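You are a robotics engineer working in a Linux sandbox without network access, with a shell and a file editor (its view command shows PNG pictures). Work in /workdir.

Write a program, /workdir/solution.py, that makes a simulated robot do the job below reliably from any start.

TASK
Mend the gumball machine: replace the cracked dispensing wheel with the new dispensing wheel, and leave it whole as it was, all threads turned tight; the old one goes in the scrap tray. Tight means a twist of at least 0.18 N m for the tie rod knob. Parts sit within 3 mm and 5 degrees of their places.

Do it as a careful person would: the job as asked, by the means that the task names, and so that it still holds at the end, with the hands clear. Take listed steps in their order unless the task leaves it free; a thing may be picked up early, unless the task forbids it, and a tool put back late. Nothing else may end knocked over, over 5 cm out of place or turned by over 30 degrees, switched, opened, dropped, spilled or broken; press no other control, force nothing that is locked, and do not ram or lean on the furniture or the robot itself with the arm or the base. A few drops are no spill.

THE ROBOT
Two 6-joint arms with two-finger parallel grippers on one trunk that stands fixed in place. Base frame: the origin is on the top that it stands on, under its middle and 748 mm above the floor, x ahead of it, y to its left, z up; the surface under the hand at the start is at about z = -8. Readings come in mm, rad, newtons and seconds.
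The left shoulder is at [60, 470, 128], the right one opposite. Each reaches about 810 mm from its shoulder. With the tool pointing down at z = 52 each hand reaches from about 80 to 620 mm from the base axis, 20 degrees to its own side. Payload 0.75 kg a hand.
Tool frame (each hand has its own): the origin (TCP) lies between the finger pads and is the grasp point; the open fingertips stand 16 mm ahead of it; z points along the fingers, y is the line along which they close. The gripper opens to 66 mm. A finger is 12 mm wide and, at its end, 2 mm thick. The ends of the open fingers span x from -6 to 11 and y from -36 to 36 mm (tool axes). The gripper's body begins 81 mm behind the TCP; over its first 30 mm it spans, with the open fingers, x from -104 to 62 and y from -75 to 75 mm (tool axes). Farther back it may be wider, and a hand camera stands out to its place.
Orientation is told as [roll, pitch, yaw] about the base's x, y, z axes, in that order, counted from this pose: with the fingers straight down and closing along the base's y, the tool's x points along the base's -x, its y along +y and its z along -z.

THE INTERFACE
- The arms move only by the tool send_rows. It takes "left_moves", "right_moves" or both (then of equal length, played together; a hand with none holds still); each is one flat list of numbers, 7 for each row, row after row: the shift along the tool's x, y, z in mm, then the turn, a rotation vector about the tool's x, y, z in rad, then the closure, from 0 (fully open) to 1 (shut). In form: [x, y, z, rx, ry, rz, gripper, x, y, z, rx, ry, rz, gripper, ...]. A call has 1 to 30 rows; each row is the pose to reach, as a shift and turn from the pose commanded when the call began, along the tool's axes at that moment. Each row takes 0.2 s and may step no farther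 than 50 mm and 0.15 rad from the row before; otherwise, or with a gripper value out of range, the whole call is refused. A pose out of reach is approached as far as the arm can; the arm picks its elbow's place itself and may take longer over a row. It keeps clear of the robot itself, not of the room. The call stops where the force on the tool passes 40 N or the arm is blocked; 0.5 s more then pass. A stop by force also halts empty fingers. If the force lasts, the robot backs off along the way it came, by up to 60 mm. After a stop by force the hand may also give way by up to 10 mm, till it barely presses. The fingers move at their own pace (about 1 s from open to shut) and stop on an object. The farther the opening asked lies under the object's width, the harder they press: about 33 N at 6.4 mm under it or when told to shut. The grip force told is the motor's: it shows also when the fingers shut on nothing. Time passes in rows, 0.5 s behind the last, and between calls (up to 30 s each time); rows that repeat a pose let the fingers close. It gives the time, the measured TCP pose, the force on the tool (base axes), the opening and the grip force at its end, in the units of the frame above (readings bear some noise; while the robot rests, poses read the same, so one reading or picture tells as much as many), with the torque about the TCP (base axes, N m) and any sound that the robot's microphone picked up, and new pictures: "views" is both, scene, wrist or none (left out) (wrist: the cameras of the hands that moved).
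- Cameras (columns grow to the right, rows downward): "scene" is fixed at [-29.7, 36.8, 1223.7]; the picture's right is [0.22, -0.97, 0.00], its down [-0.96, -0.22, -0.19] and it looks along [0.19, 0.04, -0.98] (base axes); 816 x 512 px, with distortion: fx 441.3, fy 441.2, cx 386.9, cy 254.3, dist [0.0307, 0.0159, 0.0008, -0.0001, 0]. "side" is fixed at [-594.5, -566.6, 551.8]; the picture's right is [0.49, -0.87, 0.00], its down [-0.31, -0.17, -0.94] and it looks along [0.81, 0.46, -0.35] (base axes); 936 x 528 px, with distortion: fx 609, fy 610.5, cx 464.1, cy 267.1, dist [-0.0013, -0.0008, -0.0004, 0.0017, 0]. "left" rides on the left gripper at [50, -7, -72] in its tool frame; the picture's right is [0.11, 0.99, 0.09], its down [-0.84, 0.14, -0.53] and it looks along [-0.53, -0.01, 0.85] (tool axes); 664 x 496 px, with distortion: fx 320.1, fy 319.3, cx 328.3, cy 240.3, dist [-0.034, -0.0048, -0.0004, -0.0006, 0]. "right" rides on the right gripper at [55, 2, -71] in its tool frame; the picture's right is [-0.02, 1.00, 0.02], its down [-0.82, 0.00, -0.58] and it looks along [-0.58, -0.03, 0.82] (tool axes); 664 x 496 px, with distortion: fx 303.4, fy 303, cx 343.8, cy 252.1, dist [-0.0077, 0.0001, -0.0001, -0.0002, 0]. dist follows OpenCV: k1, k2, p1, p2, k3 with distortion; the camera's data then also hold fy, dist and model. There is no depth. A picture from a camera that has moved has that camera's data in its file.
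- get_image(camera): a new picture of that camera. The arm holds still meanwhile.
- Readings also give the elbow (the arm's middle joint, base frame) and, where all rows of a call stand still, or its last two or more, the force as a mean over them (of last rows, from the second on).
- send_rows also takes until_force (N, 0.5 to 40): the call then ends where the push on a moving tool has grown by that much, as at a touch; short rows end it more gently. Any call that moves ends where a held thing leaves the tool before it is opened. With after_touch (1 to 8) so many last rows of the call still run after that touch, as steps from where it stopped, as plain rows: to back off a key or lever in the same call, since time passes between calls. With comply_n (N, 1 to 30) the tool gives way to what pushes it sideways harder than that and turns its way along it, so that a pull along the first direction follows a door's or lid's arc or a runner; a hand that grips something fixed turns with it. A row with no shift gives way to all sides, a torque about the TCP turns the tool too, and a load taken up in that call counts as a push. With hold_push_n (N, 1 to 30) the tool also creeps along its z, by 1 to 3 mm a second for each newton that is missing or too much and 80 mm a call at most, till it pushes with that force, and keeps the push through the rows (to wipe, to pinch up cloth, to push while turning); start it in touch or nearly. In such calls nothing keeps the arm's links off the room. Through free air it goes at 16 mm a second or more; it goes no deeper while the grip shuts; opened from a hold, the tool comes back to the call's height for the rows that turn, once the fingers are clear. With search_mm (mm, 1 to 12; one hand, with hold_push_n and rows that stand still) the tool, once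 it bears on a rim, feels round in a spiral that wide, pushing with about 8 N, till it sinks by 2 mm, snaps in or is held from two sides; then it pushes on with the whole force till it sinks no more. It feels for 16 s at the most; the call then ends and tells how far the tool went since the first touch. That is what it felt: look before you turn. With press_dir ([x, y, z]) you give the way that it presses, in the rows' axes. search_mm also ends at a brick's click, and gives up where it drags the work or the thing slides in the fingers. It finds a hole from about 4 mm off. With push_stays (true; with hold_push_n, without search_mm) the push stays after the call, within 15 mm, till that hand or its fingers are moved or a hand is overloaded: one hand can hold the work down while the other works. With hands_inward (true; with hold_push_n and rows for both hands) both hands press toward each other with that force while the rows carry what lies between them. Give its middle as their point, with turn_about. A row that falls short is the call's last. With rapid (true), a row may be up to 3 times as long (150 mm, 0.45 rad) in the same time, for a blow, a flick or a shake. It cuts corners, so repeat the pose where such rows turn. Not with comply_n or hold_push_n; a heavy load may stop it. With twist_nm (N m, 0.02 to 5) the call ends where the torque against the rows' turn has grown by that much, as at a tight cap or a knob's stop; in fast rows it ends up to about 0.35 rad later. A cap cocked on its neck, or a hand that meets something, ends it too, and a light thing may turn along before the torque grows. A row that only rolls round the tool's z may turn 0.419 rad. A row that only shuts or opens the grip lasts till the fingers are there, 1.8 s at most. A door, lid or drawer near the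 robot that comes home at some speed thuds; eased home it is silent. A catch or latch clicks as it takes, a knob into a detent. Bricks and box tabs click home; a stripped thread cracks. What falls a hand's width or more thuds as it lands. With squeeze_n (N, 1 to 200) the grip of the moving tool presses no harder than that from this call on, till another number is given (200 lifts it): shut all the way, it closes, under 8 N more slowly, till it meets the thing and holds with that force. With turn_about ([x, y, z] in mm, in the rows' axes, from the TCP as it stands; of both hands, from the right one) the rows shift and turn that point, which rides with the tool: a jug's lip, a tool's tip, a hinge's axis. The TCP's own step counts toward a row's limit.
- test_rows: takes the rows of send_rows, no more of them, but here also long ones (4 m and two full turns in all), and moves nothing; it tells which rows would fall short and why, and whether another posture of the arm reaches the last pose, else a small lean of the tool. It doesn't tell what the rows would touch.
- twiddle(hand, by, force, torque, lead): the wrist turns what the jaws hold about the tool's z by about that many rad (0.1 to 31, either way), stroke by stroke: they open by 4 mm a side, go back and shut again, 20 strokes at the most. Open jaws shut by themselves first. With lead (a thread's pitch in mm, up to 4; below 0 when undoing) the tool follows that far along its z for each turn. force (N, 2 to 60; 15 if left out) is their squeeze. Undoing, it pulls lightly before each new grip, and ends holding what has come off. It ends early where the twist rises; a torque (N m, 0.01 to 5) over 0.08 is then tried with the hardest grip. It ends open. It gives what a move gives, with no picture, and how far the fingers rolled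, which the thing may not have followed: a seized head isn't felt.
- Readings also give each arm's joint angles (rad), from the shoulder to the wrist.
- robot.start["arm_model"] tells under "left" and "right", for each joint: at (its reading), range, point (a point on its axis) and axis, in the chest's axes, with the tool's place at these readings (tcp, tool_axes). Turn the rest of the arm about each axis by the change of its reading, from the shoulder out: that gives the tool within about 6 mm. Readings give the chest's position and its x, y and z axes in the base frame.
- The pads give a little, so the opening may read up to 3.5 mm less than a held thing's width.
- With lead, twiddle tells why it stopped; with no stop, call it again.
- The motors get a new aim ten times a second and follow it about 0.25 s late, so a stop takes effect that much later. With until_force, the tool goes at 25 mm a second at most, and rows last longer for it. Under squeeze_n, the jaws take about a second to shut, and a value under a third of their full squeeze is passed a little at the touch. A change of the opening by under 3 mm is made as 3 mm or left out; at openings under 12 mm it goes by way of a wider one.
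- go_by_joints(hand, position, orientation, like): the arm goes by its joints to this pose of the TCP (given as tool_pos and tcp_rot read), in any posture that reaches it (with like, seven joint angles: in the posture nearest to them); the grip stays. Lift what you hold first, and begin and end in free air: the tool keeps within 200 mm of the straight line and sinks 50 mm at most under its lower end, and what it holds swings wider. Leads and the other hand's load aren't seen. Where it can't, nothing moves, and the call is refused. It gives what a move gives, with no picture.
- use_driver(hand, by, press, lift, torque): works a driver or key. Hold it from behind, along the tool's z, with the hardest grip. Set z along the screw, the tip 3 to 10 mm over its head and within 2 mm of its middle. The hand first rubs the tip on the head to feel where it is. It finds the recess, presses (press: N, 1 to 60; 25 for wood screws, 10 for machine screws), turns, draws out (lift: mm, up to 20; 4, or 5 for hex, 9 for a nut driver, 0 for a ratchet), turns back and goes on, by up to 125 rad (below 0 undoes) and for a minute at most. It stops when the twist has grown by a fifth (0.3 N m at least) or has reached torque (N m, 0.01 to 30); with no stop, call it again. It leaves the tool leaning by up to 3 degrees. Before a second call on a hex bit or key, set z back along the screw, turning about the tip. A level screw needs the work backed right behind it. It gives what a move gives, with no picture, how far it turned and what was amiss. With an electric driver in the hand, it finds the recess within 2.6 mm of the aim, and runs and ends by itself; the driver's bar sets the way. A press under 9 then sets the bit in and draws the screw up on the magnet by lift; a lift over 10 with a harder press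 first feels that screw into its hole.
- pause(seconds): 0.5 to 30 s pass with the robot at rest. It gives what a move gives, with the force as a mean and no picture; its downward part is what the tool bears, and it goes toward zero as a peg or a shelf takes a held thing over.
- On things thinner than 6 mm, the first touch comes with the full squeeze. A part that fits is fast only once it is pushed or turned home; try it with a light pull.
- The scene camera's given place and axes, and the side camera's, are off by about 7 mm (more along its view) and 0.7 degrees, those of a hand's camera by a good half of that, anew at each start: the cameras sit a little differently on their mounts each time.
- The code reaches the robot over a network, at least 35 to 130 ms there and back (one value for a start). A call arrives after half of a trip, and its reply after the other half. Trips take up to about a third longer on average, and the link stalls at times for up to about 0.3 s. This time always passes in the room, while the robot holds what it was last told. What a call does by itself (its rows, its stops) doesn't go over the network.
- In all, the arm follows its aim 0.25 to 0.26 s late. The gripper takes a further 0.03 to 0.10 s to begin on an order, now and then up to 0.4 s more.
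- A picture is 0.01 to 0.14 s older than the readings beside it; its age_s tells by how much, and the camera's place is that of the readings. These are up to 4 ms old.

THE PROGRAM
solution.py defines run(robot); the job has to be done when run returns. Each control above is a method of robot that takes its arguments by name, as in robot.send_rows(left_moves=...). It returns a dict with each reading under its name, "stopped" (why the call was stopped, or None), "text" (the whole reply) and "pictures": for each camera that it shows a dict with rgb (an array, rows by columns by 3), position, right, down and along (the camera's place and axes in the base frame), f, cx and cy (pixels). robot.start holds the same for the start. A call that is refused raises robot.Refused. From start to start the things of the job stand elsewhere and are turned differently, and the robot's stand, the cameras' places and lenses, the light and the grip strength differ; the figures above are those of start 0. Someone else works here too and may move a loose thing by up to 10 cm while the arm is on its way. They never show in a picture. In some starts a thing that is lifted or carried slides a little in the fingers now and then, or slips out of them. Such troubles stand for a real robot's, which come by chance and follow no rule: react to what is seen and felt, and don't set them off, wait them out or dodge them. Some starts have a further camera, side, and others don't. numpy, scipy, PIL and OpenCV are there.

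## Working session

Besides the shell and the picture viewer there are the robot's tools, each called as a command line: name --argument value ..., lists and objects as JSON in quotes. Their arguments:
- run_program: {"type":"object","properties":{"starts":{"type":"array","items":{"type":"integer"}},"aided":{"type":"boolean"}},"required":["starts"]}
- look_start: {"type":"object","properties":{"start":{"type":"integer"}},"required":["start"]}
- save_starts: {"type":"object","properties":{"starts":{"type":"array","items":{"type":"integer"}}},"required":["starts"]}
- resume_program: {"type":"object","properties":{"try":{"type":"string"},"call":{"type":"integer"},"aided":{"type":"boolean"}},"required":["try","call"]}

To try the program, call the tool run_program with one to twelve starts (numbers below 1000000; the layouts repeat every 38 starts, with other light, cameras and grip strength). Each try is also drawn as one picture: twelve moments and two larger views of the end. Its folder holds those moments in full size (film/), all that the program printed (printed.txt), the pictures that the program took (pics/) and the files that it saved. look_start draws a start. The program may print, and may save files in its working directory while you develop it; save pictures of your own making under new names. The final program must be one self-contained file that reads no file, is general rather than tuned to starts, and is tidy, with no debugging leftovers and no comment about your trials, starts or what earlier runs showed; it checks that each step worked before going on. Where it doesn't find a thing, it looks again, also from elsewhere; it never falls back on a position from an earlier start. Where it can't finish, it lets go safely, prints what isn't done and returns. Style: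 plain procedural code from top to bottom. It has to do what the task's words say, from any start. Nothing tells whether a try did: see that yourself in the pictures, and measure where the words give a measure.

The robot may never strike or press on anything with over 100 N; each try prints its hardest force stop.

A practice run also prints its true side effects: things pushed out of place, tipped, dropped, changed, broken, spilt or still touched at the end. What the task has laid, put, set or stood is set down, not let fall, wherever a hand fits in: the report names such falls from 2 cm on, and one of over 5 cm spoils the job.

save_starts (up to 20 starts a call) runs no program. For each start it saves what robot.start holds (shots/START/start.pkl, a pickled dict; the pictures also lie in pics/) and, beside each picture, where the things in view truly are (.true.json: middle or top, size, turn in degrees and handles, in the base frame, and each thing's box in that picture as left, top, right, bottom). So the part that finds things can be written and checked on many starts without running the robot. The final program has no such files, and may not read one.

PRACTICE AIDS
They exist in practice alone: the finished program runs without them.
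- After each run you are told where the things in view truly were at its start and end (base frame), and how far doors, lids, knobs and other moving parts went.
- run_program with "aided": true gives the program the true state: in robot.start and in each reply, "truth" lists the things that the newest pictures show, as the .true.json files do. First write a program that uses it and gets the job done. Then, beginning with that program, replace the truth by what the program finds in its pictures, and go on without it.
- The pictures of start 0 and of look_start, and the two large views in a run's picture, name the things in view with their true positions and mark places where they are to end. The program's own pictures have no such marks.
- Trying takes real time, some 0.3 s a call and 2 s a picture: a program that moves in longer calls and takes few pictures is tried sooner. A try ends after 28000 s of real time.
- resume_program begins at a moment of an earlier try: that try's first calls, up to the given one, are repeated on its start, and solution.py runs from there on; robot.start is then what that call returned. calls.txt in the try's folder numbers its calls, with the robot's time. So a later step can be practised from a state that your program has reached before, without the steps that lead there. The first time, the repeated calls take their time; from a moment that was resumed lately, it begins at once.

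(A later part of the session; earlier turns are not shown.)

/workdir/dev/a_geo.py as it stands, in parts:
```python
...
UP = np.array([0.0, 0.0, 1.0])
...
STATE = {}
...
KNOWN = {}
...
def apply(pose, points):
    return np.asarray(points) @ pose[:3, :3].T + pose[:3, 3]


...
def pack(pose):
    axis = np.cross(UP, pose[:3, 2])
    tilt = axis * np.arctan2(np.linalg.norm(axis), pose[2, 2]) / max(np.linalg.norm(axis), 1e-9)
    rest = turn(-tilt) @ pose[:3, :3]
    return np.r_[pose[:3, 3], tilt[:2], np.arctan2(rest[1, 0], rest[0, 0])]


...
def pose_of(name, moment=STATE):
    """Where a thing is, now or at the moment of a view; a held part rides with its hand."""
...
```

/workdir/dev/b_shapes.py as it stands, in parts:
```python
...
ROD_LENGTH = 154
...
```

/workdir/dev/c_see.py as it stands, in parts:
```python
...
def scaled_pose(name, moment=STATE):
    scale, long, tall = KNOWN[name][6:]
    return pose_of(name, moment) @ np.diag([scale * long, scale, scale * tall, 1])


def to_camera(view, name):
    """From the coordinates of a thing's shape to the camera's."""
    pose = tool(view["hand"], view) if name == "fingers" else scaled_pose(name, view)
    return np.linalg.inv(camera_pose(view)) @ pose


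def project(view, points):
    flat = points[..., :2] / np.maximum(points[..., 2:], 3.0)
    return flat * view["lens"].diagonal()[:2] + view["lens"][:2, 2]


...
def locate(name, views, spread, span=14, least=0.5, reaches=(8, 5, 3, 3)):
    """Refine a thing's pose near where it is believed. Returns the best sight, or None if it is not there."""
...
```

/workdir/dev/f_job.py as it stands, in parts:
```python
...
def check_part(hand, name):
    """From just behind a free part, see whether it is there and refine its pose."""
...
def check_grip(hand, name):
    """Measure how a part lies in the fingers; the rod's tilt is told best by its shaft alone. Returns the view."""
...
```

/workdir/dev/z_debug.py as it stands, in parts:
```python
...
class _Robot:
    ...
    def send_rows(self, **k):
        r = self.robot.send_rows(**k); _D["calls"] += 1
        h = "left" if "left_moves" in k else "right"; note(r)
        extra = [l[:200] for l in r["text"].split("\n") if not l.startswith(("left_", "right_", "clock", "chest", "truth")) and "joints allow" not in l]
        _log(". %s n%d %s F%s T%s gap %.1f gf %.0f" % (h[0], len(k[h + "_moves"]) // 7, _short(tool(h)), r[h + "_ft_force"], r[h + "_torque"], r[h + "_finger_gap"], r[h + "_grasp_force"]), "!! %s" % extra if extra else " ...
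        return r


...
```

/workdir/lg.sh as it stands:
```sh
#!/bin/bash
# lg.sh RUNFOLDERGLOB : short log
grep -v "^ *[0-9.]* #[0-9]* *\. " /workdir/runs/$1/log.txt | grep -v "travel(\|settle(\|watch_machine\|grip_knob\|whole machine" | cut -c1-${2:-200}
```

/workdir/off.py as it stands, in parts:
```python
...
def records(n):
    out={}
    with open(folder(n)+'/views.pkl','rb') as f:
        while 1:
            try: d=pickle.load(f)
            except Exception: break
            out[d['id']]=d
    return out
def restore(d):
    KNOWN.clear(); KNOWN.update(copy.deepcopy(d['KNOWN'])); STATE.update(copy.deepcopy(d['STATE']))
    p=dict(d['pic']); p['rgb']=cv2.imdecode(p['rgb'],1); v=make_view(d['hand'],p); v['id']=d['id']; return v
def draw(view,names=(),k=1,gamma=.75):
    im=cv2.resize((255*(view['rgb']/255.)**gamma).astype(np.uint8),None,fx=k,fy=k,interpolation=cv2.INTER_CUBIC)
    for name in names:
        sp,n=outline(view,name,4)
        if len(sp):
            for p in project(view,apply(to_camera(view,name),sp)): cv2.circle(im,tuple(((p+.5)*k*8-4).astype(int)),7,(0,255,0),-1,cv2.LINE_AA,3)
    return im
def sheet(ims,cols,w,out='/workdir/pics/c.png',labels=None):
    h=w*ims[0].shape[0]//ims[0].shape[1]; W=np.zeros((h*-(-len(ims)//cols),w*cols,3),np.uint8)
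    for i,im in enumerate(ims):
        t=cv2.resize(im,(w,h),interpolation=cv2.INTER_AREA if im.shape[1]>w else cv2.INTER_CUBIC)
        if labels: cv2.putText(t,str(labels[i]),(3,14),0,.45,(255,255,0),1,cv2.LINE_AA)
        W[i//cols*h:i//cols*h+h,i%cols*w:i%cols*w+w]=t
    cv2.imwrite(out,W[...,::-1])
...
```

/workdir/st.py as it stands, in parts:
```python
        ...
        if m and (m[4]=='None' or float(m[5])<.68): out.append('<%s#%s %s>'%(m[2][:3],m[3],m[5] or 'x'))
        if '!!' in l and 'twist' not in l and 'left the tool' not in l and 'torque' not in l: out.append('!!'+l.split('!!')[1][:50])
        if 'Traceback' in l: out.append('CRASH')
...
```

run_program --starts '[15,21,37,8,26,34,36,35,11,18,32,27]' --aided true

```text
start 15: the program ran to its end; ended at 603 s after 455 calls; force stops 0; side effects: none; picture: runs/023_start15/film.png
truly, at the start (base frame, mm): new dispensing wheel middle [100.0, -312.0, 13.0], turned -18.0 degrees; machine globe middle [193.0, -19.0, 151.0], turned -86.0 degrees; machine lid middle [193.0, -19.0, 211.0], turned -86.0 degrees; tie rod knob middle [193.0, -19.0, 174.0], turned -86.0 degrees; cracked dispensing wheel middle [193.0, -19.0, 98.0], turned -86.0 degrees; gum scrap top [250.0, -305.0, 2.0], turned -84.0 degrees; machine leaflet middle [494.0, -287.0, 141.0], turned -72.0 degrees; scrap tray middle [250.0, -305.0, 16.0], turned -84.0 degrees; machine body middle [188.0, -19.0, 57.0], turned -86.0 degrees
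truly, at the end (base frame, mm): new dispensing wheel middle [196.0, -17.0, 98.0], turned 33.0 degrees; machine globe middle [195.0, -18.0, 151.0], turned -88.0 degrees; machine lid middle [195.0, -17.0, 211.0], turned -90.0 degrees; tie rod knob middle [195.0, -17.0, 174.0], turned 171.0 degrees; cracked dispensing wheel middle [249.0, -306.0, 17.0], turned -120.0 degrees; gum scrap top [250.0, -305.0, 2.0], turned -84.0 degrees; scrap tray middle [250.0, -305.0, 16.0], turned -84.0 degrees; machine body middle [190.0, -17.0, 57.0], turned -87.0 degrees; machine leaflet middle [494.0, -287.0, 141.0], turned -72.0 degrees
The machine is mended.

start 21: the program ran to its end; ended at 668 s after 549 calls; force stops 0; side effects: none; picture: runs/023_start21/film.png
truly, at the start (base frame, mm): new dispensing wheel middle [72.0, -291.0, 12.0], turned -24.0 degrees; machine globe middle [143.0, -14.0, 147.0], turned -88.0 degrees; machine lid middle [143.0, -14.0, 205.0], turned -88.0 degrees; tie rod knob middle [143.0, -14.0, 169.0], turned -88.0 degrees; cracked dispensing wheel middle [142.0, -14.0, 94.0], turned -88.0 degrees; gum scrap top [187.0, -292.0, 2.0], turned -91.0 degrees; machine leaflet middle [447.0, -317.0, 121.0], turned -91.0 degrees; scrap tray middle [187.0, -292.0, 15.0], turned -91.0 degrees; machine body middle [138.0, -14.0, 55.0], turned -88.0 degrees
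truly, at the end (base frame, mm): new dispensing wheel middle [138.0, -22.0, 94.0], turned -80.0 degrees; machine globe middle [139.0, -21.0, 147.0], turned -82.0 degrees; machine lid middle [139.0, -19.0, 205.0], turned -82.0 degrees; tie rod knob middle [172.0, 166.0, 7.0], turned 152.0 degrees; cracked dispensing wheel middle [185.0, -298.0, 16.0], turned -110.0 degrees; gum scrap top [188.0, -292.0, 2.0], turned -91.0 degrees; scrap tray middle [188.0, -292.0, 15.0], turned -91.0 degrees; machine body middle [134.0, -22.0, 55.0], turned -81.0 degrees; machine leaflet middle [447.0, -317.0, 121.0], turned -91.0 degrees
Stopped: the knob cannot be gripped. Not done: tightening the knob.

start 37: the program ran to its end; ended at 318 s after 180 calls; force stops 0; side effects: none; picture: runs/023_start37/film.png
truly, at the start (base frame, mm): new dispensing wheel middle [33.0, -299.0, 11.0], turned 47.0 degrees; machine globe middle [176.0, -36.0, 155.0], turned -83.0 degrees; machine lid middle [176.0, -36.0, 217.0], turned -83.0 degrees; tie rod knob middle [176.0, -36.0, 178.0], turned -83.0 degrees; cracked dispensing wheel middle [176.0, -36.0, 99.0], turned -83.0 degrees; gum scrap top [170.0, -313.0, 0.0], turned -109.0 degrees; machine leaflet middle [414.0, -239.0, 119.0], turned -77.0 degrees; scrap tray middle [170.0, -313.0, 13.0], turned -109.0 degrees
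truly, at the end (base frame, mm): new dispensing wheel middle [33.0, -299.0, 11.0], turned 47.0 degrees; machine globe middle [174.0, -31.0, 155.0], turned -87.0 degrees; machine lid middle [174.0, -30.0, 217.0], turned -86.0 degrees; tie rod knob middle [173.0, -32.0, 191.0], turned 65.0 degrees; cracked dispensing wheel middle [172.0, -32.0, 99.0], turned -87.0 degrees; gum scrap top [170.0, -313.0, 0.0], turned -109.0 degrees; scrap tray middle [170.0, -313.0, 13.0], turned -109.0 degrees; machine body middle [168.0, -32.0, 57.0], turned -87.0 degrees; machine leaflet middle [414.0, -239.0, 119.0], turned -77.0 degrees
Stopped: the rod cannot be gripped. Not done: opening the machine, scrapping the cracked wheel, fitting the new wheel, closing the machine, tightening the knob.

start 8: the program ran to its end; ended at 409 s after 286 calls; force stops 0; side effects: none; picture: runs/023_start8/film.png
truly, at the start (base frame, mm): new dispensing wheel middle [40.0, -273.0, 4.0], turned -39.0 degrees; machine globe middle [195.0, -23.0, 140.0], turned -96.0 degrees; machine lid middle [195.0, -23.0, 198.0], turned -96.0 degrees; tie rod knob middle [195.0, -23.0, 162.0], turned -96.0 degrees; cracked dispensing wheel middle [195.0, -23.0, 87.0], turned -96.0 degrees; gum scrap top [236.0, -294.0, -6.0], turned -81.0 degrees; machine leaflet middle [421.0, -151.0, 124.0], turned -86.0 degrees; scrap tray middle [236.0, -294.0, 9.0], turned -81.0 degrees; machine body middle [190.0, -22.0, 48.0], turned -96.0 degrees
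truly, at the end (base frame, mm): new dispensing wheel middle [78.0, -313.0, 4.0], turned -40.0 degrees; machine globe middle [82.0, 165.0, 44.0], turned -104.0 degrees; machine lid middle [276.0, 134.0, 3.0], turned -61.0 degrees; tie rod knob middle [181.0, 292.0, 68.0], turned 73.0 degrees; cracked dispensing wheel middle [240.0, -291.0, 9.0], turned -120.0 degrees; gum scrap top [236.0, -294.0, -6.0], turned -81.0 degrees; scrap tray middle [236.0, -294.0, 9.0], turned -81.0 degrees; machine body middle [187.0, -29.0, 48.0], turned -92.0 degrees; machine leaflet middle [421.0, -151.0, 124.0], turned -86.0 degrees
Stopped: the new wheel is nowhere to be seen. Not done: fitting the new wheel, closing the machine, tightening the knob.

start 26: the program ran to its end; ended at 637 s after 464 calls; force stops 0; side effects: none; picture: runs/023_start26/film.png
truly, at the start (base frame, mm): new dispensing wheel middle [27.0, -274.0, 8.0], turned -14.0 degrees; machine globe middle [167.0, -33.0, 143.0], turned -95.0 degrees; machine lid middle [167.0, -33.0, 202.0], turned -95.0 degrees; tie rod knob middle [167.0, -33.0, 165.0], turned -95.0 degrees; cracked dispensing wheel middle [167.0, -33.0, 90.0], turned -95.0 degrees; gum scrap top [212.0, -304.0, -3.0], turned -94.0 degrees; machine leaflet middle [452.0, -319.0, 126.0], turned -88.0 degrees; scrap tray middle [212.0, -304.0, 11.0], turned -94.0 degrees
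truly, at the end (base frame, mm): new dispensing wheel middle [169.0, -26.0, 90.0], turned 27.0 degrees; machine globe middle [169.0, -25.0, 143.0], turned -92.0 degrees; machine lid middle [170.0, -25.0, 202.0], turned -93.0 degrees; tie rod knob middle [169.0, -26.0, 165.0], turned -22.0 degrees; cracked dispensing wheel middle [212.0, -304.0, 12.0], turned -120.0 degrees; gum scrap top [212.0, -304.0, -3.0], turned -94.0 degrees; scrap tray middle [212.0, -304.0, 11.0], turned -94.0 degrees; machine body middle [164.0, -25.0, 51.0], turned -92.0 degrees; machine leaflet middle [452.0, -319.0, 126.0], turned -88.0 degrees
The machine is mended.

start 34: the program ran to its end; ended at 626 s after 432 calls; force stops 0; side effects: none; picture: runs/023_start34/film.png
truly, at the start (base frame, mm): new dispensing wheel middle [54.0, -283.0, 10.0], turned 158.0 degrees; machine globe middle [186.0, -38.0, 160.0], turned -68.0 degrees; machine lid middle [186.0, -38.0, 226.0], turned -68.0 degrees; tie rod knob middle [186.0, -38.0, 185.0], turned -68.0 degrees; cracked dispensing wheel middle [186.0, -38.0, 102.0], turned -68.0 degrees; gum scrap top [236.0, -301.0, -2.0], turned -95.0 degrees; machine leaflet middle [436.0, -224.0, 137.0], turned -90.0 degrees; scrap tray middle [236.0, -301.0, 12.0], turned -95.0 degrees
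truly, at the end (base frame, mm): new dispensing wheel middle [186.0, -37.0, 102.0], turned 171.0 degrees; machine globe middle [187.0, -39.0, 160.0], turned -69.0 degrees; machine lid middle [186.0, -39.0, 226.0], turned -64.0 degrees; tie rod knob middle [186.0, -38.0, 185.0], turned 58.0 degrees; cracked dispensing wheel middle [238.0, -299.0, 14.0], turned -98.0 degrees; gum scrap top [236.0, -301.0, -2.0], turned -95.0 degrees; scrap tray middle [236.0, -301.0, 12.0], turned -95.0 degrees; machine body middle [181.0, -40.0, 58.0], turned -69.0 degrees; machine leaflet middle [436.0, -224.0, 137.0], turned -90.0 degrees
The machine is mended.

start 36: the program ran to its end; ended at 629 s after 440 calls; force stops 1, the hardest at 40 N; side effects: none; picture: runs/023_start36/film.png
truly, at the start (base frame, mm): new dispensing wheel middle [24.0, -264.0, 10.0], turned 97.0 degrees; machine globe middle [169.0, -30.0, 158.0], turned -92.0 degrees; machine lid middle [169.0, -30.0, 221.0], turned -92.0 degrees; tie rod knob middle [169.0, -30.0, 182.0], turned -92.0 degrees; cracked dispensing wheel middle [169.0, -30.0, 100.0], turned -92.0 degrees; gum scrap top [217.0, -285.0, -2.0], turned -87.0 degrees; scrap tray middle [217.0, -285.0, 13.0], turned -87.0 degrees; machine leaflet middle [435.0, -148.0, 134.0], turned -86.0 degrees
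truly, at the end (base frame, mm): new dispensing wheel middle [168.0, -28.0, 100.0], turned 146.0 degrees; machine globe middle [170.0, -29.0, 158.0], turned -100.0 degrees; machine lid middle [169.0, -29.0, 221.0], turned -97.0 degrees; tie rod knob middle [169.0, -30.0, 182.0], turned -87.0 degrees; cracked dispensing wheel middle [219.0, -283.0, 14.0], turned -120.0 degrees; gum scrap top [217.0, -284.0, -2.0], turned -87.0 degrees; scrap tray middle [217.0, -284.0, 13.0], turned -87.0 degrees; machine body middle [164.0, -29.0, 57.0], turned -93.0 degrees; machine leaflet middle [435.0, -148.0, 134.0], turned -86.0 degrees
The old wheel slipped out of the fingers.
The globe slipped out of the fingers.
The machine is mended.

start 35: the program ran to its end; ended at 627 s after 453 calls; force stops 0; side effects: none; picture: runs/023_start35/film.png
truly, at the start (base frame, mm): new dispensing wheel middle [91.0, -96.0, 11.0], turned 119.0 degrees; machine globe middle [187.0, 29.0, 142.0], turned -101.0 degrees; machine lid middle [187.0, 29.0, 199.0], turned -101.0 degrees; tie rod knob middle [187.0, 29.0, 164.0], turned -101.0 degrees; cracked dispensing wheel middle [187.0, 29.0, 91.0], turned -101.0 degrees; gum scrap top [219.0, -225.0, 1.0], turned -99.0 degrees; machine leaflet middle [488.0, -111.0, 140.0], turned -81.0 degrees; machine body middle [182.0, 30.0, 53.0], turned -101.0 degrees; scrap tray middle [219.0, -225.0, 14.0], turned -99.0 degrees
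truly, at the end (base frame, mm): new dispensing wheel middle [187.0, 31.0, 91.0], turned 143.0 degrees; machine globe middle [186.0, 31.0, 142.0], turned -98.0 degrees; machine lid middle [187.0, 31.0, 199.0], turned -91.0 degrees; tie rod knob middle [186.0, 30.0, 164.0], turned 88.0 degrees; cracked dispensing wheel middle [218.0, -226.0, 15.0], turned -118.0 degrees; gum scrap top [219.0, -225.0, 1.0], turned -99.0 degrees; scrap tray middle [219.0, -225.0, 14.0], turned -99.0 degrees; machine body middle [182.0, 31.0, 53.0], turned -97.0 degrees
The machine is mended.

start 11: the program ran to its end; ended at 292 s after 211 calls; force stops 0; side effects: none; picture: runs/023_start11/film.png
truly, at the start (base frame, mm): new dispensing wheel middle [115.0, -177.0, 9.0], turned 174.0 degrees; machine globe middle [198.0, -43.0, 156.0], turned -98.0 degrees; machine lid middle [198.0, -43.0, 220.0], turned -98.0 degrees; tie rod knob middle [198.0, -43.0, 180.0], turned -98.0 degrees; cracked dispensing wheel middle [198.0, -43.0, 99.0], turned -98.0 degrees; gum scrap top [227.0, -323.0, -2.0], turned -81.0 degrees; machine leaflet middle [456.0, -354.0, 125.0], turned -100.0 degrees; scrap tray middle [227.0, -323.0, 10.0], turned -81.0 degrees; machine body middle [193.0, -42.0, 56.0], turned -98.0 degrees
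truly, at the end (base frame, mm): new dispensing wheel middle [115.0, -177.0, 9.0], turned 174.0 degrees; machine globe middle [204.0, -37.0, 156.0], turned -91.0 degrees; machine lid middle [204.0, -36.0, 220.0], turned -88.0 degrees; tie rod knob middle [197.0, 274.0, 78.0], turned 96.0 degrees; cracked dispensing wheel middle [204.0, -38.0, 99.0], turned -93.0 degrees; gum scrap top [227.0, -323.0, -2.0], turned -81.0 degrees; scrap tray middle [227.0, -323.0, 10.0], turned -81.0 degrees; machine body middle [199.0, -38.0, 56.0], turned -93.0 degrees; machine leaflet middle [456.0, -354.0, 125.0], turned -100.0 degrees
Stopped: the lid does not come free. Not done: opening the machine, scrapping the cracked wheel, fitting the new wheel, closing the machine, tightening the knob.

start 18: the program ran to its end; ended at 636 s after 458 calls; force stops 0; side effects: none; picture: runs/023_start18/film.png
truly, at the start (base frame, mm): new dispensing wheel middle [52.0, -177.0, 14.0], turned 152.0 degrees; machine globe middle [199.0, -15.0, 162.0], turned -99.0 degrees; machine lid middle [199.0, -15.0, 225.0], turned -99.0 degrees; tie rod knob middle [199.0, -15.0, 186.0], turned -99.0 degrees; cracked dispensing wheel middle [199.0, -15.0, 104.0], turned -99.0 degrees; gum scrap top [203.0, -188.0, 3.0], turned -88.0 degrees; machine leaflet middle [501.0, -277.0, 138.0], turned -87.0 degrees; scrap tray middle [203.0, -188.0, 17.0], turned -88.0 degrees; machine body middle [194.0, -14.0, 61.0], turned -99.0 degrees
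truly, at the end (base frame, mm): new dispensing wheel middle [200.0, -13.0, 104.0], turned 141.0 degrees; machine globe middle [199.0, -15.0, 162.0], turned -99.0 degrees; machine lid middle [199.0, -14.0, 225.0], turned -97.0 degrees; tie rod knob middle [199.0, -14.0, 186.0], turned 111.0 degrees; cracked dispensing wheel middle [204.0, -187.0, 18.0], turned -109.0 degrees; gum scrap top [203.0, -188.0, 3.0], turned -88.0 degrees; scrap tray middle [203.0, -188.0, 17.0], turned -88.0 degrees; machine body middle [194.0, -13.0, 61.0], turned -99.0 degrees
The machine is mended.

start 32: the program ran to its end; ended at 689 s after 502 calls; force stops 0; side effects: none; picture: runs/023_start32/film.png
truly, at the start (base frame, mm): new dispensing wheel middle [-3.0, -144.0, 8.0], turned 167.0 degrees; machine globe middle [173.0, 74.0, 154.0], turned -99.0 degrees; machine lid middle [173.0, 74.0, 217.0], turned -99.0 degrees; tie rod knob middle [173.0, 74.0, 178.0], turned -99.0 degrees; cracked dispensing wheel middle [173.0, 74.0, 97.0], turned -99.0 degrees; gum scrap top [214.0, -219.0, -4.0], turned -98.0 degrees; machine leaflet middle [469.0, -116.0, 135.0], turned -101.0 degrees; scrap tray middle [214.0, -219.0, 8.0], turned -98.0 degrees; machine body middle [168.0, 75.0, 54.0], turned -99.0 degrees
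truly, at the end (base frame, mm): new dispensing wheel middle [175.0, 72.0, 97.0], turned 142.0 degrees; machine globe middle [174.0, 71.0, 154.0], turned -96.0 degrees; machine lid middle [174.0, 71.0, 217.0], turned -96.0 degrees; tie rod knob middle [175.0, 72.0, 178.0], turned 6.0 degrees; cracked dispensing wheel middle [214.0, -220.0, 11.0], turned -119.0 degrees; gum scrap top [214.0, -219.0, -4.0], turned -98.0 degrees; scrap tray middle [214.0, -219.0, 8.0], turned -98.0 degrees; machine body middle [170.0, 72.0, 54.0], turned -99.0 degrees
The lid slipped out of the fingers.
The machine is mended.

start 27: the program ran to its end; ended at 706 s after 525 calls; force stops 0; side effects: none; picture: runs/023_start27/film.png
truly, at the start (base frame, mm): new dispensing wheel middle [39.0, -129.0, 9.0], turned -6.0 degrees; machine globe middle [175.0, 16.0, 140.0], turned -76.0 degrees; machine lid middle [175.0, 16.0, 197.0], turned -76.0 degrees; tie rod knob middle [175.0, 16.0, 162.0], turned -76.0 degrees; cracked dispensing wheel middle [175.0, 16.0, 89.0], turned -76.0 degrees; gum scrap top [205.0, -250.0, 0.0], turned -82.0 degrees; machine leaflet middle [465.0, -117.0, 135.0], turned -97.0 degrees; scrap tray middle [205.0, -250.0, 14.0], turned -82.0 degrees; machine body middle [171.0, 15.0, 51.0], turned -76.0 degrees
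truly, at the end (base frame, mm): new dispensing wheel middle [150.0, 54.0, 89.0], turned 34.0 degrees; machine globe middle [149.0, 53.0, 140.0], turned -91.0 degrees; machine lid middle [149.0, 54.0, 197.0], turned -110.0 degrees; tie rod knob middle [149.0, 53.0, 161.0], turned 130.0 degrees; cracked dispensing wheel middle [206.0, -249.0, 14.0], turned -75.0 degrees; gum scrap top [205.0, -250.0, 0.0], turned -82.0 degrees; scrap tray middle [205.0, -250.0, 14.0], turned -82.0 degrees; machine body middle [144.0, 53.0, 51.0], turned -87.0 degrees
The lid slipped out of the fingers.
The machine is mended.
```

```bash
cd /workdir; python3 st.py 23
```

```text
8 t409.1 F18 ?w?w?t?n<new#41 x>?s free rod:<rod#142 0.53>S(-5) lid:T(-3) glo:T(1) old:Y(0) new:<new#262 x>AGAIN?n<new#267 x><new#269 x><new#271 0.65><new#273 x><new#275 0.63><new#277 0.56><new#279 x><new#281 0.66><new#283 0.63><new#285 x>
11 t291.8 F19 ?w?w?t?n?s<sta#49 0.63> free rod:<rod#155 0.38>S(-5) lid:(-0)
15 t603.3 F16 ?w?w?t?n?s free rod:<rod#141 0.63>S(-2) lid:T(-2) glo:T(1) old:Y(-1) new:M(0) glo:M(0) lid:<lid#311 x>AGAIN?l<lid#316 x>M(-1) rod:M(-2) tight0.37
18 t636.3 F16 ?w?w?t?n?s free rod:S(-2) lid:T(-2) glo:T(1) old:Y(1) new:M(1) glo:M(1) lid:M(-1) rod:M(-2) tight0.33
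21 t668.0 F19 ?w?w?t?n?s free rod:S<rod#160 0.37>(36)<rod#172 x>(36)<rod#182 x>(36)(-2) lid:T(-2) glo:T(1) old:Y(-1) new:M(1) glo:M(1) lid:M(0) rod:M<rod#367 0.64>(109)<rod#385 0.53>(109)<rod#400 0.38><lid#400 0.63>(108)<rod#416 x>(109)<rod#435 0.51>(109)<rod#450 0.43>(109)<rod#465 x>(-4)!! ['heard: thud']
26 t637.4 F18 ?w?w?t?n?s free rod:S(0) lid:T(-1) glo:T(0) old:Y(-1) new:<new#264 x>AGAIN?nM(0) glo:M(1) lid:M(-0) rod:M(-0) tight0.34
27 t706.2 F13 ?w?w?t?n?s free rod:S(-1) lid:TSLIP lid:<lid#202 x>AGAIN?lT(-1) glo:T(-1) old:Y(-0) new:M(2) glo:M(1) lid:M(0) rod:M<rod#378 0.50>(4)(-2) tight0.31
32 t688.5 F18 ?w?w?t?n?s free rod:S(1) lid:T(0) glo:T(3) old:Y(-0) new:M(1) glo:M(1) lid:MSLIP lid:M(-1) rod:M<rod#365 0.56>(5)<rod#390 0.55>(2) tight0.36
34 t626.3 F14 ?w?w?t?n?s free rod:<rod#139 0.62>S(0) lid:T(-1) glo:T(1) old:Y(0) new:M(0) glo:M(1) lid:M(-0) rod:M<rod#333 0.53>(-1) tight0.39
35 t626.9 F16 ?w?w?t?n?s free rod:S(-1) lid:T(-1) glo:T(1) old:Y(0) new:M(0) glo:M(1) lid:M(0) rod:M(107)(0) tight0.37
36 t628.6 F17 ?w?w?t?n?s free rod:S(-1) lid:T(-2) glo:T(3) old:SLIP old:Y(0) new:M(0) glo:MSLIP glo:M(1) lid:M(0) rod:M<rod#356 0.57>!! ['stops so far: 1, the hardest at 40 N', 'stopped(-1)!! ['stops so far: 1, the hardest at 40 N']!! ['stops so far: 1, the hardest at 40 N']!! ['stops so far: 1, the hardest at 40 N']!! ['stops so far: 1, the hardest at 40 N']!! ['stops so far: 1, the hardest at 40 N']!! ['stops so far: 1, the hardest at 40 N']!! ['stops so far: 1, the hardest at 40 N']!! ['stops so far: 1, the hardest at 40 N']!! ['stops so far: 1, the hardest at 40 N']!! ['stops so far: 1, the hardest at 40 N']!! ['stops so far: 1, the hardest at 40 N']!! ['stops so far: 1, the hardest at 40 N']!! ['stops so far: 1, the hardest at 40 N']!! ['stops so far: 1, the hardest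 at 40 N']!! ['stops so far: 1, the hardest at 40 N']!! ['stops so far: 1, the hardest at 40 N']!! ['stops so far: 1, the hardest at 40 N']!! ['stops so far: 1, the hardest at 40 N']!! ['stops so far: 1, the hardest at 40 N']!! ['stops so far: 1, the hardest at 40 N']!! ['stops so far: 1, the hardest at 40 N']!! ['stops so far: 1, the hardest at 40 N']!! ['stops so far: 1, the hardest at 40 N']!! ['stops so far: 1, the hardest at 40 N']!! ['stops so far: 1, the hardest at 40 N']!! ['stops so far: 1, the hardest at 40 N']!! ['stops so far: 1, the hardest at 40 N']!! ['stops so far: 1, the hardest at 40 N']!! ['stops so far: 1, the hardest at 40 N']!! ['stops so far: 1, the hardest at 40 N']!! ['stops so far: 1, the hardest at 40 N']!! ['stops so far: 1, the hardest at 40 N']!! ['stops so far: 1, the hardest at 40 N']!! ['stops so far: 1, the hardest at 40 N']!! ['stops so far: 1, the hardest at 40 N']!! ['stops so far: 1, the hardest at 40 N']!! ['stops so far: 1, the hardest at 40 N']!! ['stops so far: 1, the hardest at 40 N']!! ['stops so far: 1, the hardest at 40 N']!! ['stops so far: 1, the hardest at 40 N']!! ['stops so far: 1, the hardest at 40 N']!! ['stops so far: 1, the hardest at 40 N']!! ['stops so far: 1, the hardest at 40 N']!! ['stops so far: 1, the hardest at 40 N']!! ['stops so far: 1, the hardest at 40 N']!! ['stops so far: 1, the hardest at 40 N']!! ['stops so far: 1, the hardest at 40 N']!! ['stops so far: 1, the hardest at 40 N']!! ['stops so far: 1, the hardest at 40 N']!! ['stops so far: 1, the hardest at 40 N']!! ['stops so far: 1, the hardest at 40 N']!! ['stops so far: 1, the hardest at 40 N']!! ['stops so far: 1, the hardest at 40 N'] tight0.37!! ['stops so far: 1, the hardest at 40 N']!! ['stops so far: 1, the hardest at 40 N']!! ['stops so far: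 1, the hardest at 40 N']
37 t318.2 F16 ?w?w<who#30 0.65>?t?n<new#40 x>?s<lid#127 0.31><lid#129 0.45> free rod:<rod#140 x>AGAIN<rod#147 x>AGAIN<rod#154 x>AGAIN<rod#161 x>AGAIN<rod#168 x>AGAIN<rod#175 x>AGAIN
```

```bash
cd /workdir && sed -i 's/"clock", "chest", "truth"))/"clock", "chest", "truth", "stops so far"))/' dev/z_debug.py; sed -i "s/if '!!' in l and 'twist'/if '!!' in l and not l.rstrip().endswith(\" N']\") and 'twist'/" st.py; ./lg.sh 023_start21 | awk '{n=substr($2,2)+0; if((n>=135&&n<=200)||(n>=355&&n<=490)||/CAL/) {$1="";print}}' | cut -c1-170
```

```text
 #36 CAL left [ 24.37 -1.57 8.29 -44.54 28.74 -22.81 4.72 1.11 2.06 -6.01 3.35 0.77]
 #36 CAL right [-10.13 -6.13 4.4 45.81 -10.8 36.73 -6.94 0.7 5.73 -8.8 1.96 0.84]
 #36 CAL machine [143.0 -12.3 -0.7 | 0.0 0.0 2.4 | 0.878 1.00 1.00] lid [143.0 -12.3 192.7 | 0.0 0.0 2.4 | 0.878 1.00 1.00] ERR [0. 1.7 0. ] yaw -88.0 tilt 0
 #137 rod_is_free(right)
 #138 locate(lid v138 20 0.30) -> sight(0.92 n60) [139.0 -19.2 192.4 | 0.0 0.0 10.5 | 0.878 1.00 1.00] ERR [ 0. 1.8 -0.3] yaw -80.0 tilt 0
 #140 locate(lid v140 20 0.30) -> sight(0.98 n65) [139.6 -18.8 192.5 | 0.0 0.0 10.5 | 0.878 1.00 1.00] ERR [ 0.6 2.2 -0.2] yaw -80.0 tilt 0
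 #141 rod_is_free -> True
 #144 sight_machine(left)
 #148 locate(machine v148 20) -> sight(1.00 n91) [139.0 -19.3 -1.2 | 0.0 0.0 10.0 | 0.878 1.00 1.00]
 #148 transfer(left rod )
 #148 take(left rod)
 #151 locate(lid v151 20 0.35) -> sight(0.98 n44) [140.4 -19.8 193.0 | 0.0 0.0 10.0 | 0.878 1.00 1.00] ERR [0.4 1.2 0.3] yaw -80.0 tilt 0
 #151 locate(rod v151 20 0.35) -> sight(0.76 n115) [140.1 -20.0 242.2 | 0.0 0.0 10.0 | 0.878 1.00 1.00] ERR [ 1.1 1. -1.4] yaw 160.0 tilt 0
 #157 lift(left rod)
 #158 into_stand(left rod)
 #158 put(left rod 20.59 16)
 #160 locate(rod v160 20 0.35 ) -> sight(0.79 n145) [182.6 289.8 198.6 | 0.8 2.2 -29.1 | 0.878 1.00 1.00] ERR [-7. 1.8 -1.9] yaw 122.0 tilt 3
 #160 locate(rod v160 0 0.35 ) -> sight(0.37 n27) [182.6 289.8 198.6 | 0.2 4.0 -29.2 | 0.878 1.00 1.00] ERR [-9.1 1. -1.8] yaw 122.0 tilt 3
 #160 locate(stand v160 14 0.40) -> sight(0.97 n74) [167.8 293.9 -0.5 | 0.0 0.0 0.8 | 0.877 1.00 0.98]
 #163 lower(left P[176.5 301.6 138. ] h-2.38 l1.08 )
 #169 lower -> 36.17
 #172 locate(rod v172 20 0.35 ) -> sight(0.77 n146) [178.7 286.4 198.1 | 1.5 -1.8 -30.4 | 0.878 1.00 1.00] ERR [-7.2 1.2 -2.4] yaw 121.0 tilt 3
 #172 locate(rod v172 0 0.35 ) -> None [178.7 286.4 198.1 | 1.5 -1.8 -30.4 | 0.878 1.00 1.00] ERR [-7.2 1.2 -2.4] yaw 121.0 tilt 3
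 #172 locate(stand v172 14 0.40) -> sight(0.89 n61) [167.9 293.9 -0.3 | 0.0 0.0 0.6 | 0.877 1.00 0.98]
 #173 lower(left P[176.6 301.7 138. ] h-2.38 l1.11 )
 #179 lower -> 35.67
 #182 locate(rod v182 20 0.35 ) -> sight(0.79 n151) [179.2 286.4 201.4 | 0.9 -1.5 -29.9 | 0.878 1.00 1.00] ERR [-6. 1.5 -1.2] yaw 121.0 tilt 3
 #182 locate(rod v182 0 0.35 ) -> None [179.2 286.4 201.4 | 0.9 -1.5 -29.9 | 0.878 1.00 1.00] ERR [-6. 1.5 -1.2] yaw 121.0 tilt 3
 #182 locate(stand v182 14 0.40) -> sight(0.96 n67) [168.1 294.2 -0.2 | 0.0 0.0 0.6 | 0.877 1.00 0.98]
 #184 lower(left P[178. 303.3 137.5] h-2.39 l1.13 )
 #189 lower -> 35.83
 #192 locate(rod v192 20 0.35 ) -> sight(0.96 n150) [178.9 287.3 196.7 | -1.4 -2.2 -30.5 | 0.878 1.00 1.00] ERR [-5.5 -1.3 -0.9] yaw 121.0 tilt 3
 #192 locate(rod v192 0 0.35 ) -> sight(1.00 n34) [178.9 287.3 196.7 | -2.0 -1.2 -30.5 | 0.878 1.00 1.00] ERR [-6.7 -2.1 -0.9] yaw 121.0 tilt 3
 #192 locate(stand v192 14 0.40) -> sight(0.96 n67) [167.9 293.9 0.0 | 0.0 0.0 0.7 | 0.877 1.00 0.98]
 #194 lower(left P[175.3 300.6 137.8] h-2.40 l1.12 )
 #357 locate(lid v357 20) -> sight(1.00 n54) [138.4 -20.4 193.7 | -0.6 0.1 10.1 | 0.878 1.00 1.00] ERR [1.4 1.8 1. ] yaw -82.0 tilt 0
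 #357 into_machine -> True
 #357 transfer(left rod )
 #357 take(left rod)
 #360 locate(rod v360 20 0.35) -> sight(0.92 n170) [164.5 289.8 141.2 | 2.1 -1.5 -30.1 | 0.878 1.00 1.00] ERR [-6.7 -1.6 -1.3] yaw 121.0 tilt 2
 #364 lift(left rod)
 #365 into_machine(left rod)
 #365 put(left rod 3.50 27.50)
 #367 locate(rod v367 20 0.35 ) -> sight(0.93 n153) [159.4 -16.4 365.2 | 2.1 -0.9 9.9 | 0.878 1.00 1.00] ERR [ 1.4 1. -1.3] yaw 161.0 tilt 1
 #367 locate(rod v367 0 0.35 ) -> sight(0.64 n33) [159.4 -16.4 365.2 | -0.4 0.9 9.8 | 0.878 1.00 1.00] ERR [-0.6 -1.9 -1.4] yaw 161.0 tilt 1
 #368 locate(lid v367 14 0.30) -> sight(0.97 n37) [138.9 -21.3 194.0 | -0.6 0.1 10.1 | 0.878 1.00 1.00] ERR [1.9 0.9 1.3] yaw -82.0 tilt 0
 #374 lower(left P[140.2 -11.1 236.7] h-1.68 l1.11 )
 #382 lower -> 108.92
 #385 locate(rod v385 20 0.35 ) -> sight(0.77 n151) [161.0 -17.1 374.2 | 1.3 0.6 9.7 | 0.878 1.00 1.00] ERR [-1.7 3.3 -0.4] yaw 162.0 tilt 3
 #385 locate(rod v385 0 0.35 ) -> sight(0.53 n30) [161.0 -17.1 374.2 | -0.9 1.3 9.7 | 0.878 1.00 1.00] ERR [-2.5 0.8 -0.4] yaw 162.0 tilt 3
 #386 locate(lid v385 14 0.30) -> sight(0.86 n36) [138.8 -21.2 194.2 | -0.6 0.1 10.1 | 0.878 1.00 1.00] ERR [1.8 1. 1.5] yaw -82.0 tilt 0
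 #388 lower(left P[140.3 -11.5 235.9] h-1.67 l1.11 )
 #397 lower -> 109.38
 #400 locate(rod v400 20 0.35 ) -> sight(0.76 n145) [165.8 -15.6 366.6 | 0.7 -0.1 10.4 | 0.878 1.00 1.00] ERR [-2.1 2.3 -0. ] yaw 163.0 tilt 3
 #400 locate(rod v400 0 0.35 ) -> sight(0.38 n42) [165.8 -15.6 366.6 | 5.0 -0.4 10.5 | 0.878 1.00 1.00] ERR [-1.7 7.2 0.2] yaw 163.0 tilt 3
 #401 locate(lid v400 14 0.30) -> sight(0.63 n20) [139.0 -20.8 194.2 | -0.6 0.1 10.1 | 0.878 1.00 1.00] ERR [2. 0.3 1.5] yaw -82.0 tilt 0
 #405 lower(left P[140.5 -10.2 235.2] h-1.67 l1.19 )
 #413 lower -> 108.42
 #416 locate(rod v416 20 0.35 ) -> sight(0.82 n141) [161.4 -14.2 376.9 | -6.5 -0.5 9.9 | 0.878 1.00 1.00] ERR [ 0. 2.1 -1.3] yaw 163.0 tilt 9
 #416 locate(rod v416 0 0.35 ) -> None [161.4 -14.2 376.9 | -6.5 -0.5 9.9 | 0.878 1.00 1.00] ERR [ 0. 2.1 -1.3] yaw 163.0 tilt 9
 #417 locate(lid v416 14 0.30) -> sight(1.00 n37) [139.2 -21.0 194.6 | -0.6 0.1 10.1 | 0.878 1.00 1.00] ERR [2.2 0.1 1.9] yaw -82.0 tilt 0
 #423 lower(left P[140.4 -13.3 236.4] h-1.67 l1.09 )
 #432 lower -> 109.07
 #435 locate(rod v435 20 0.35 ) -> sight(0.81 n142) [164.2 -15.5 366.5 | -0.1 1.4 10.5 | 0.878 1.00 1.00] ERR [-2.5 2.4 -0.1] yaw 163.0 tilt 3
 #435 locate(rod v435 0 0.35 ) -> sight(0.51 n35) [164.2 -15.5 366.5 | 2.9 1.8 10.6 | 0.878 1.00 1.00] ERR [-3. 6. 0.] yaw 163.0 tilt 3
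 #436 locate(lid v435 14 0.30) -> sight(0.83 n29) [139.0 -21.4 194.6 | -0.6 0.1 10.1 | 0.878 1.00 1.00] ERR [ 2. -0.2 1.9] yaw -82.0 tilt 0
 #439 lower(left P[142.1 -12.5 235.7] h-1.66 l1.14 )
 #447 lower -> 108.52
 #450 locate(rod v450 20 0.35 ) -> sight(0.87 n135) [164.0 -17.5 376.3 | -6.0 -1.3 10.3 | 0.878 1.00 1.00] ERR [-1.4 1.5 -1.9] yaw 163.0 tilt 9
 #450 locate(rod v450 0 0.35 ) -> sight(0.43 n20) [164.0 -17.5 376.3 | -6.4 -1.1 10.3 | 0.878 1.00 1.00] ERR [-1.8 1. -1.9] yaw 163.0 tilt 9
 #451 locate(lid v450 14 0.30) -> sight(1.00 n34) [139.5 -22.4 194.8 | -0.6 0.1 10.1 | 0.878 1.00 1.00] ERR [1.5 0.7 2.1] yaw -82.0 tilt 0
 #455 lower(left P[139.1 -12.8 237. ] h-1.67 l1.04 )
 #462 lower -> 109.06
 #465 locate(rod v465 20 0.35 ) -> sight(0.68 n95) [164.4 -23.5 360.6 | -11.9 2.3 10.4 | 0.878 1.00 1.00] ERR [ -4.3 -14.4 -4.5] yaw 164.0 tilt 3
 #465 locate(rod v465 0 0.35 ) -> None [164.4 -23.5 360.6 | -11.9 2.3 10.4 | 0.878 1.00 1.00] ERR [ -4.3 -14.4 -4.5] yaw 164.0 tilt 3
 #466 locate(lid v465 14 0.30) -> sight(0.87 n30) [139.2 -22.8 194.8 | -0.6 0.1 10.1 | 0.878 1.00 1.00] ERR [1.3 0.4 2.1] yaw -82.0 tilt 0
 #469 lower(left P[141.2 -7.7 244.4] h-1.64 l0.83 )
 #481 lower -> -4.17
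 #483 into_machine -> True
 #483 screw_in(right)
 #483 sight_machine(right)
 #488 locate(machine v488 20) -> sight(0.88 n96) [139.1 -19.7 -0.8 | 0.0 0.0 9.5 | 0.878 1.00 1.00]
```

```bash
cd /workdir && cat > rodv.py <<'EOF'
# rodv.py RUN ids... : refit held rod and show
from off import *
import off
R=records(sys.argv[1]); ims=[]
for i in map(int,sys.argv[2:]):
    v=restore(R[i]); off.shoot=lambda h:v
    if 'rod' in STATE['held']: check_grip(v['hand'],'rod')
    else: check_part(v['hand'],'rod')
    t=R[i]['truth'].get('tie rod knob',{})
    print(i,np.degrees(pack(pose_of('rod'))[3:5]),t.get('tilt'))
    ims.append(draw(v,['rod'],2)[200:900,400:950])
sheet(ims,4,380,labels=sys.argv[2:])
EOF
python3 rodv.py 023_start21 153 160 172 182 367 385 400 416
```

```text
Traceback (most recent call last):
  File "/workdir/rodv.py", line 6, in <module>
    v=restore(R[i]); off.shoot=lambda h:v
              ~^^^
KeyError: 153
```

```bash
cd /workdir && python3 rodv.py 023_start21 160 172 182 192 367 385 400 465
```

```text
160 [0.17 3.96] 3
172 [ 1.53 -1.83] 3
182 [ 0.95 -1.47] 3
192 [-2.03 -1.22] 3
367 [-0.19  0.78] 1
385 [-1.02  1.33] 3
400 [ 4.97 -0.32] 3
465 [-10.37  -0.02] 3
```

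View /workdir/pics/c.png

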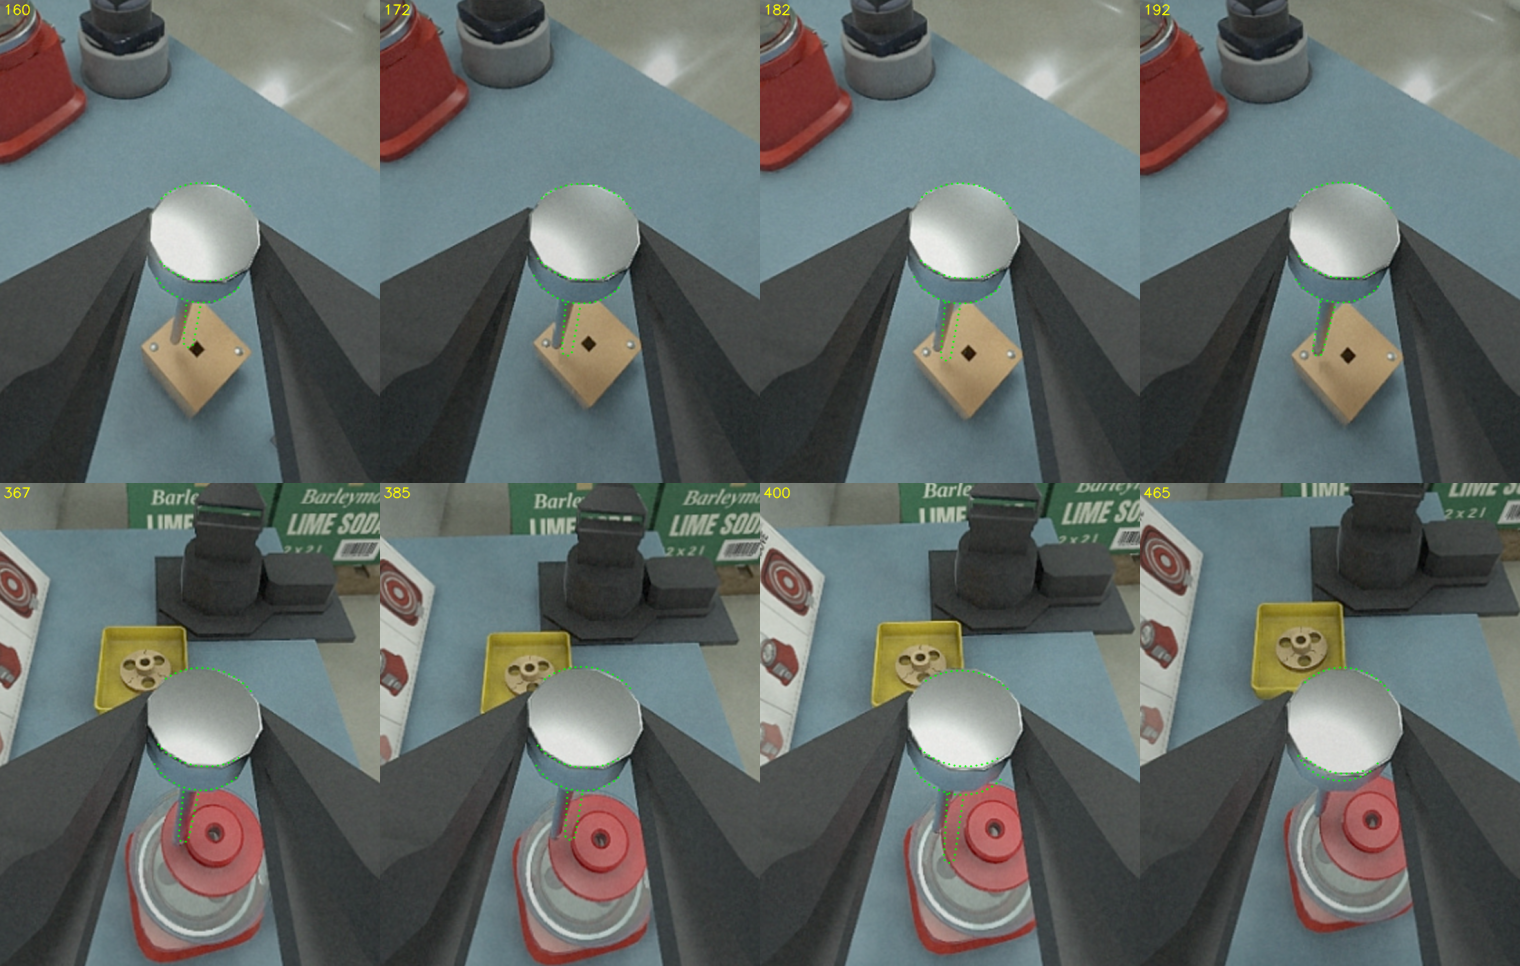

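```bash
cd /workdir && cat > rodset.py <<'EOF'
from off import *
S=[]
for f in sorted(glob.glob('runs/02[13]_*')):
    R=records(f[5:])
    for i,d in R.items():
        if 'rod' in d['STATE']['held'] and d['STATE']['held']['rod'][0]==d['hand']: S.append((f[5:],i,d))
pickle.dump(S,open('/tmp/rodset.pkl','wb')); print(len(S))
EOF
python3 rodset.py; cat > t4.py <<'EOF'
from off import *
import off
S=pickle.load(open('/tmp/rodset.pkl','rb')); ims=[];lab=[]
for run,i,d in S:
    if not run.startswith('023'): continue
    v=restore(d); t0=time.time()
    locate('rod',[v],[6,6,4,.06,.06],20,.35,(12,8,5,3,3))
    w={**v,'detail':'shaft'}; b=KNOWN['rod'].copy(); out=[]
    s=locate('rod',[w],[0,0,0,.1,.1],14,0,(3,3,3))
    t=d['truth'].get('tie rod knob',{})
    print(run[9:],i,'%.2f n%d'%(s['agreement'],s['count']),'tilt',np.degrees(np.hypot(*pack(pose_of('rod'))[3:5])).round(1),t.get('tilt'), (apply(scaled_pose('rod'),-77*UP)-t['centre']).round(1) if t else '',end=' | ')
    c=project(v,apply(to_camera(v,'rod'),-ROD_LENGTH*UP))*3
    x,y=c.astype(int); ims.append(draw(v,['rod'],3)[y-130:y+70,x-100:x+100]); lab.append(run[9:]+' %d %.2f'%(i,s['agreement']))
sheet(ims,7,200,labels=lab)
EOF
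python3 t4.py >/dev/null
```

```text
51
```

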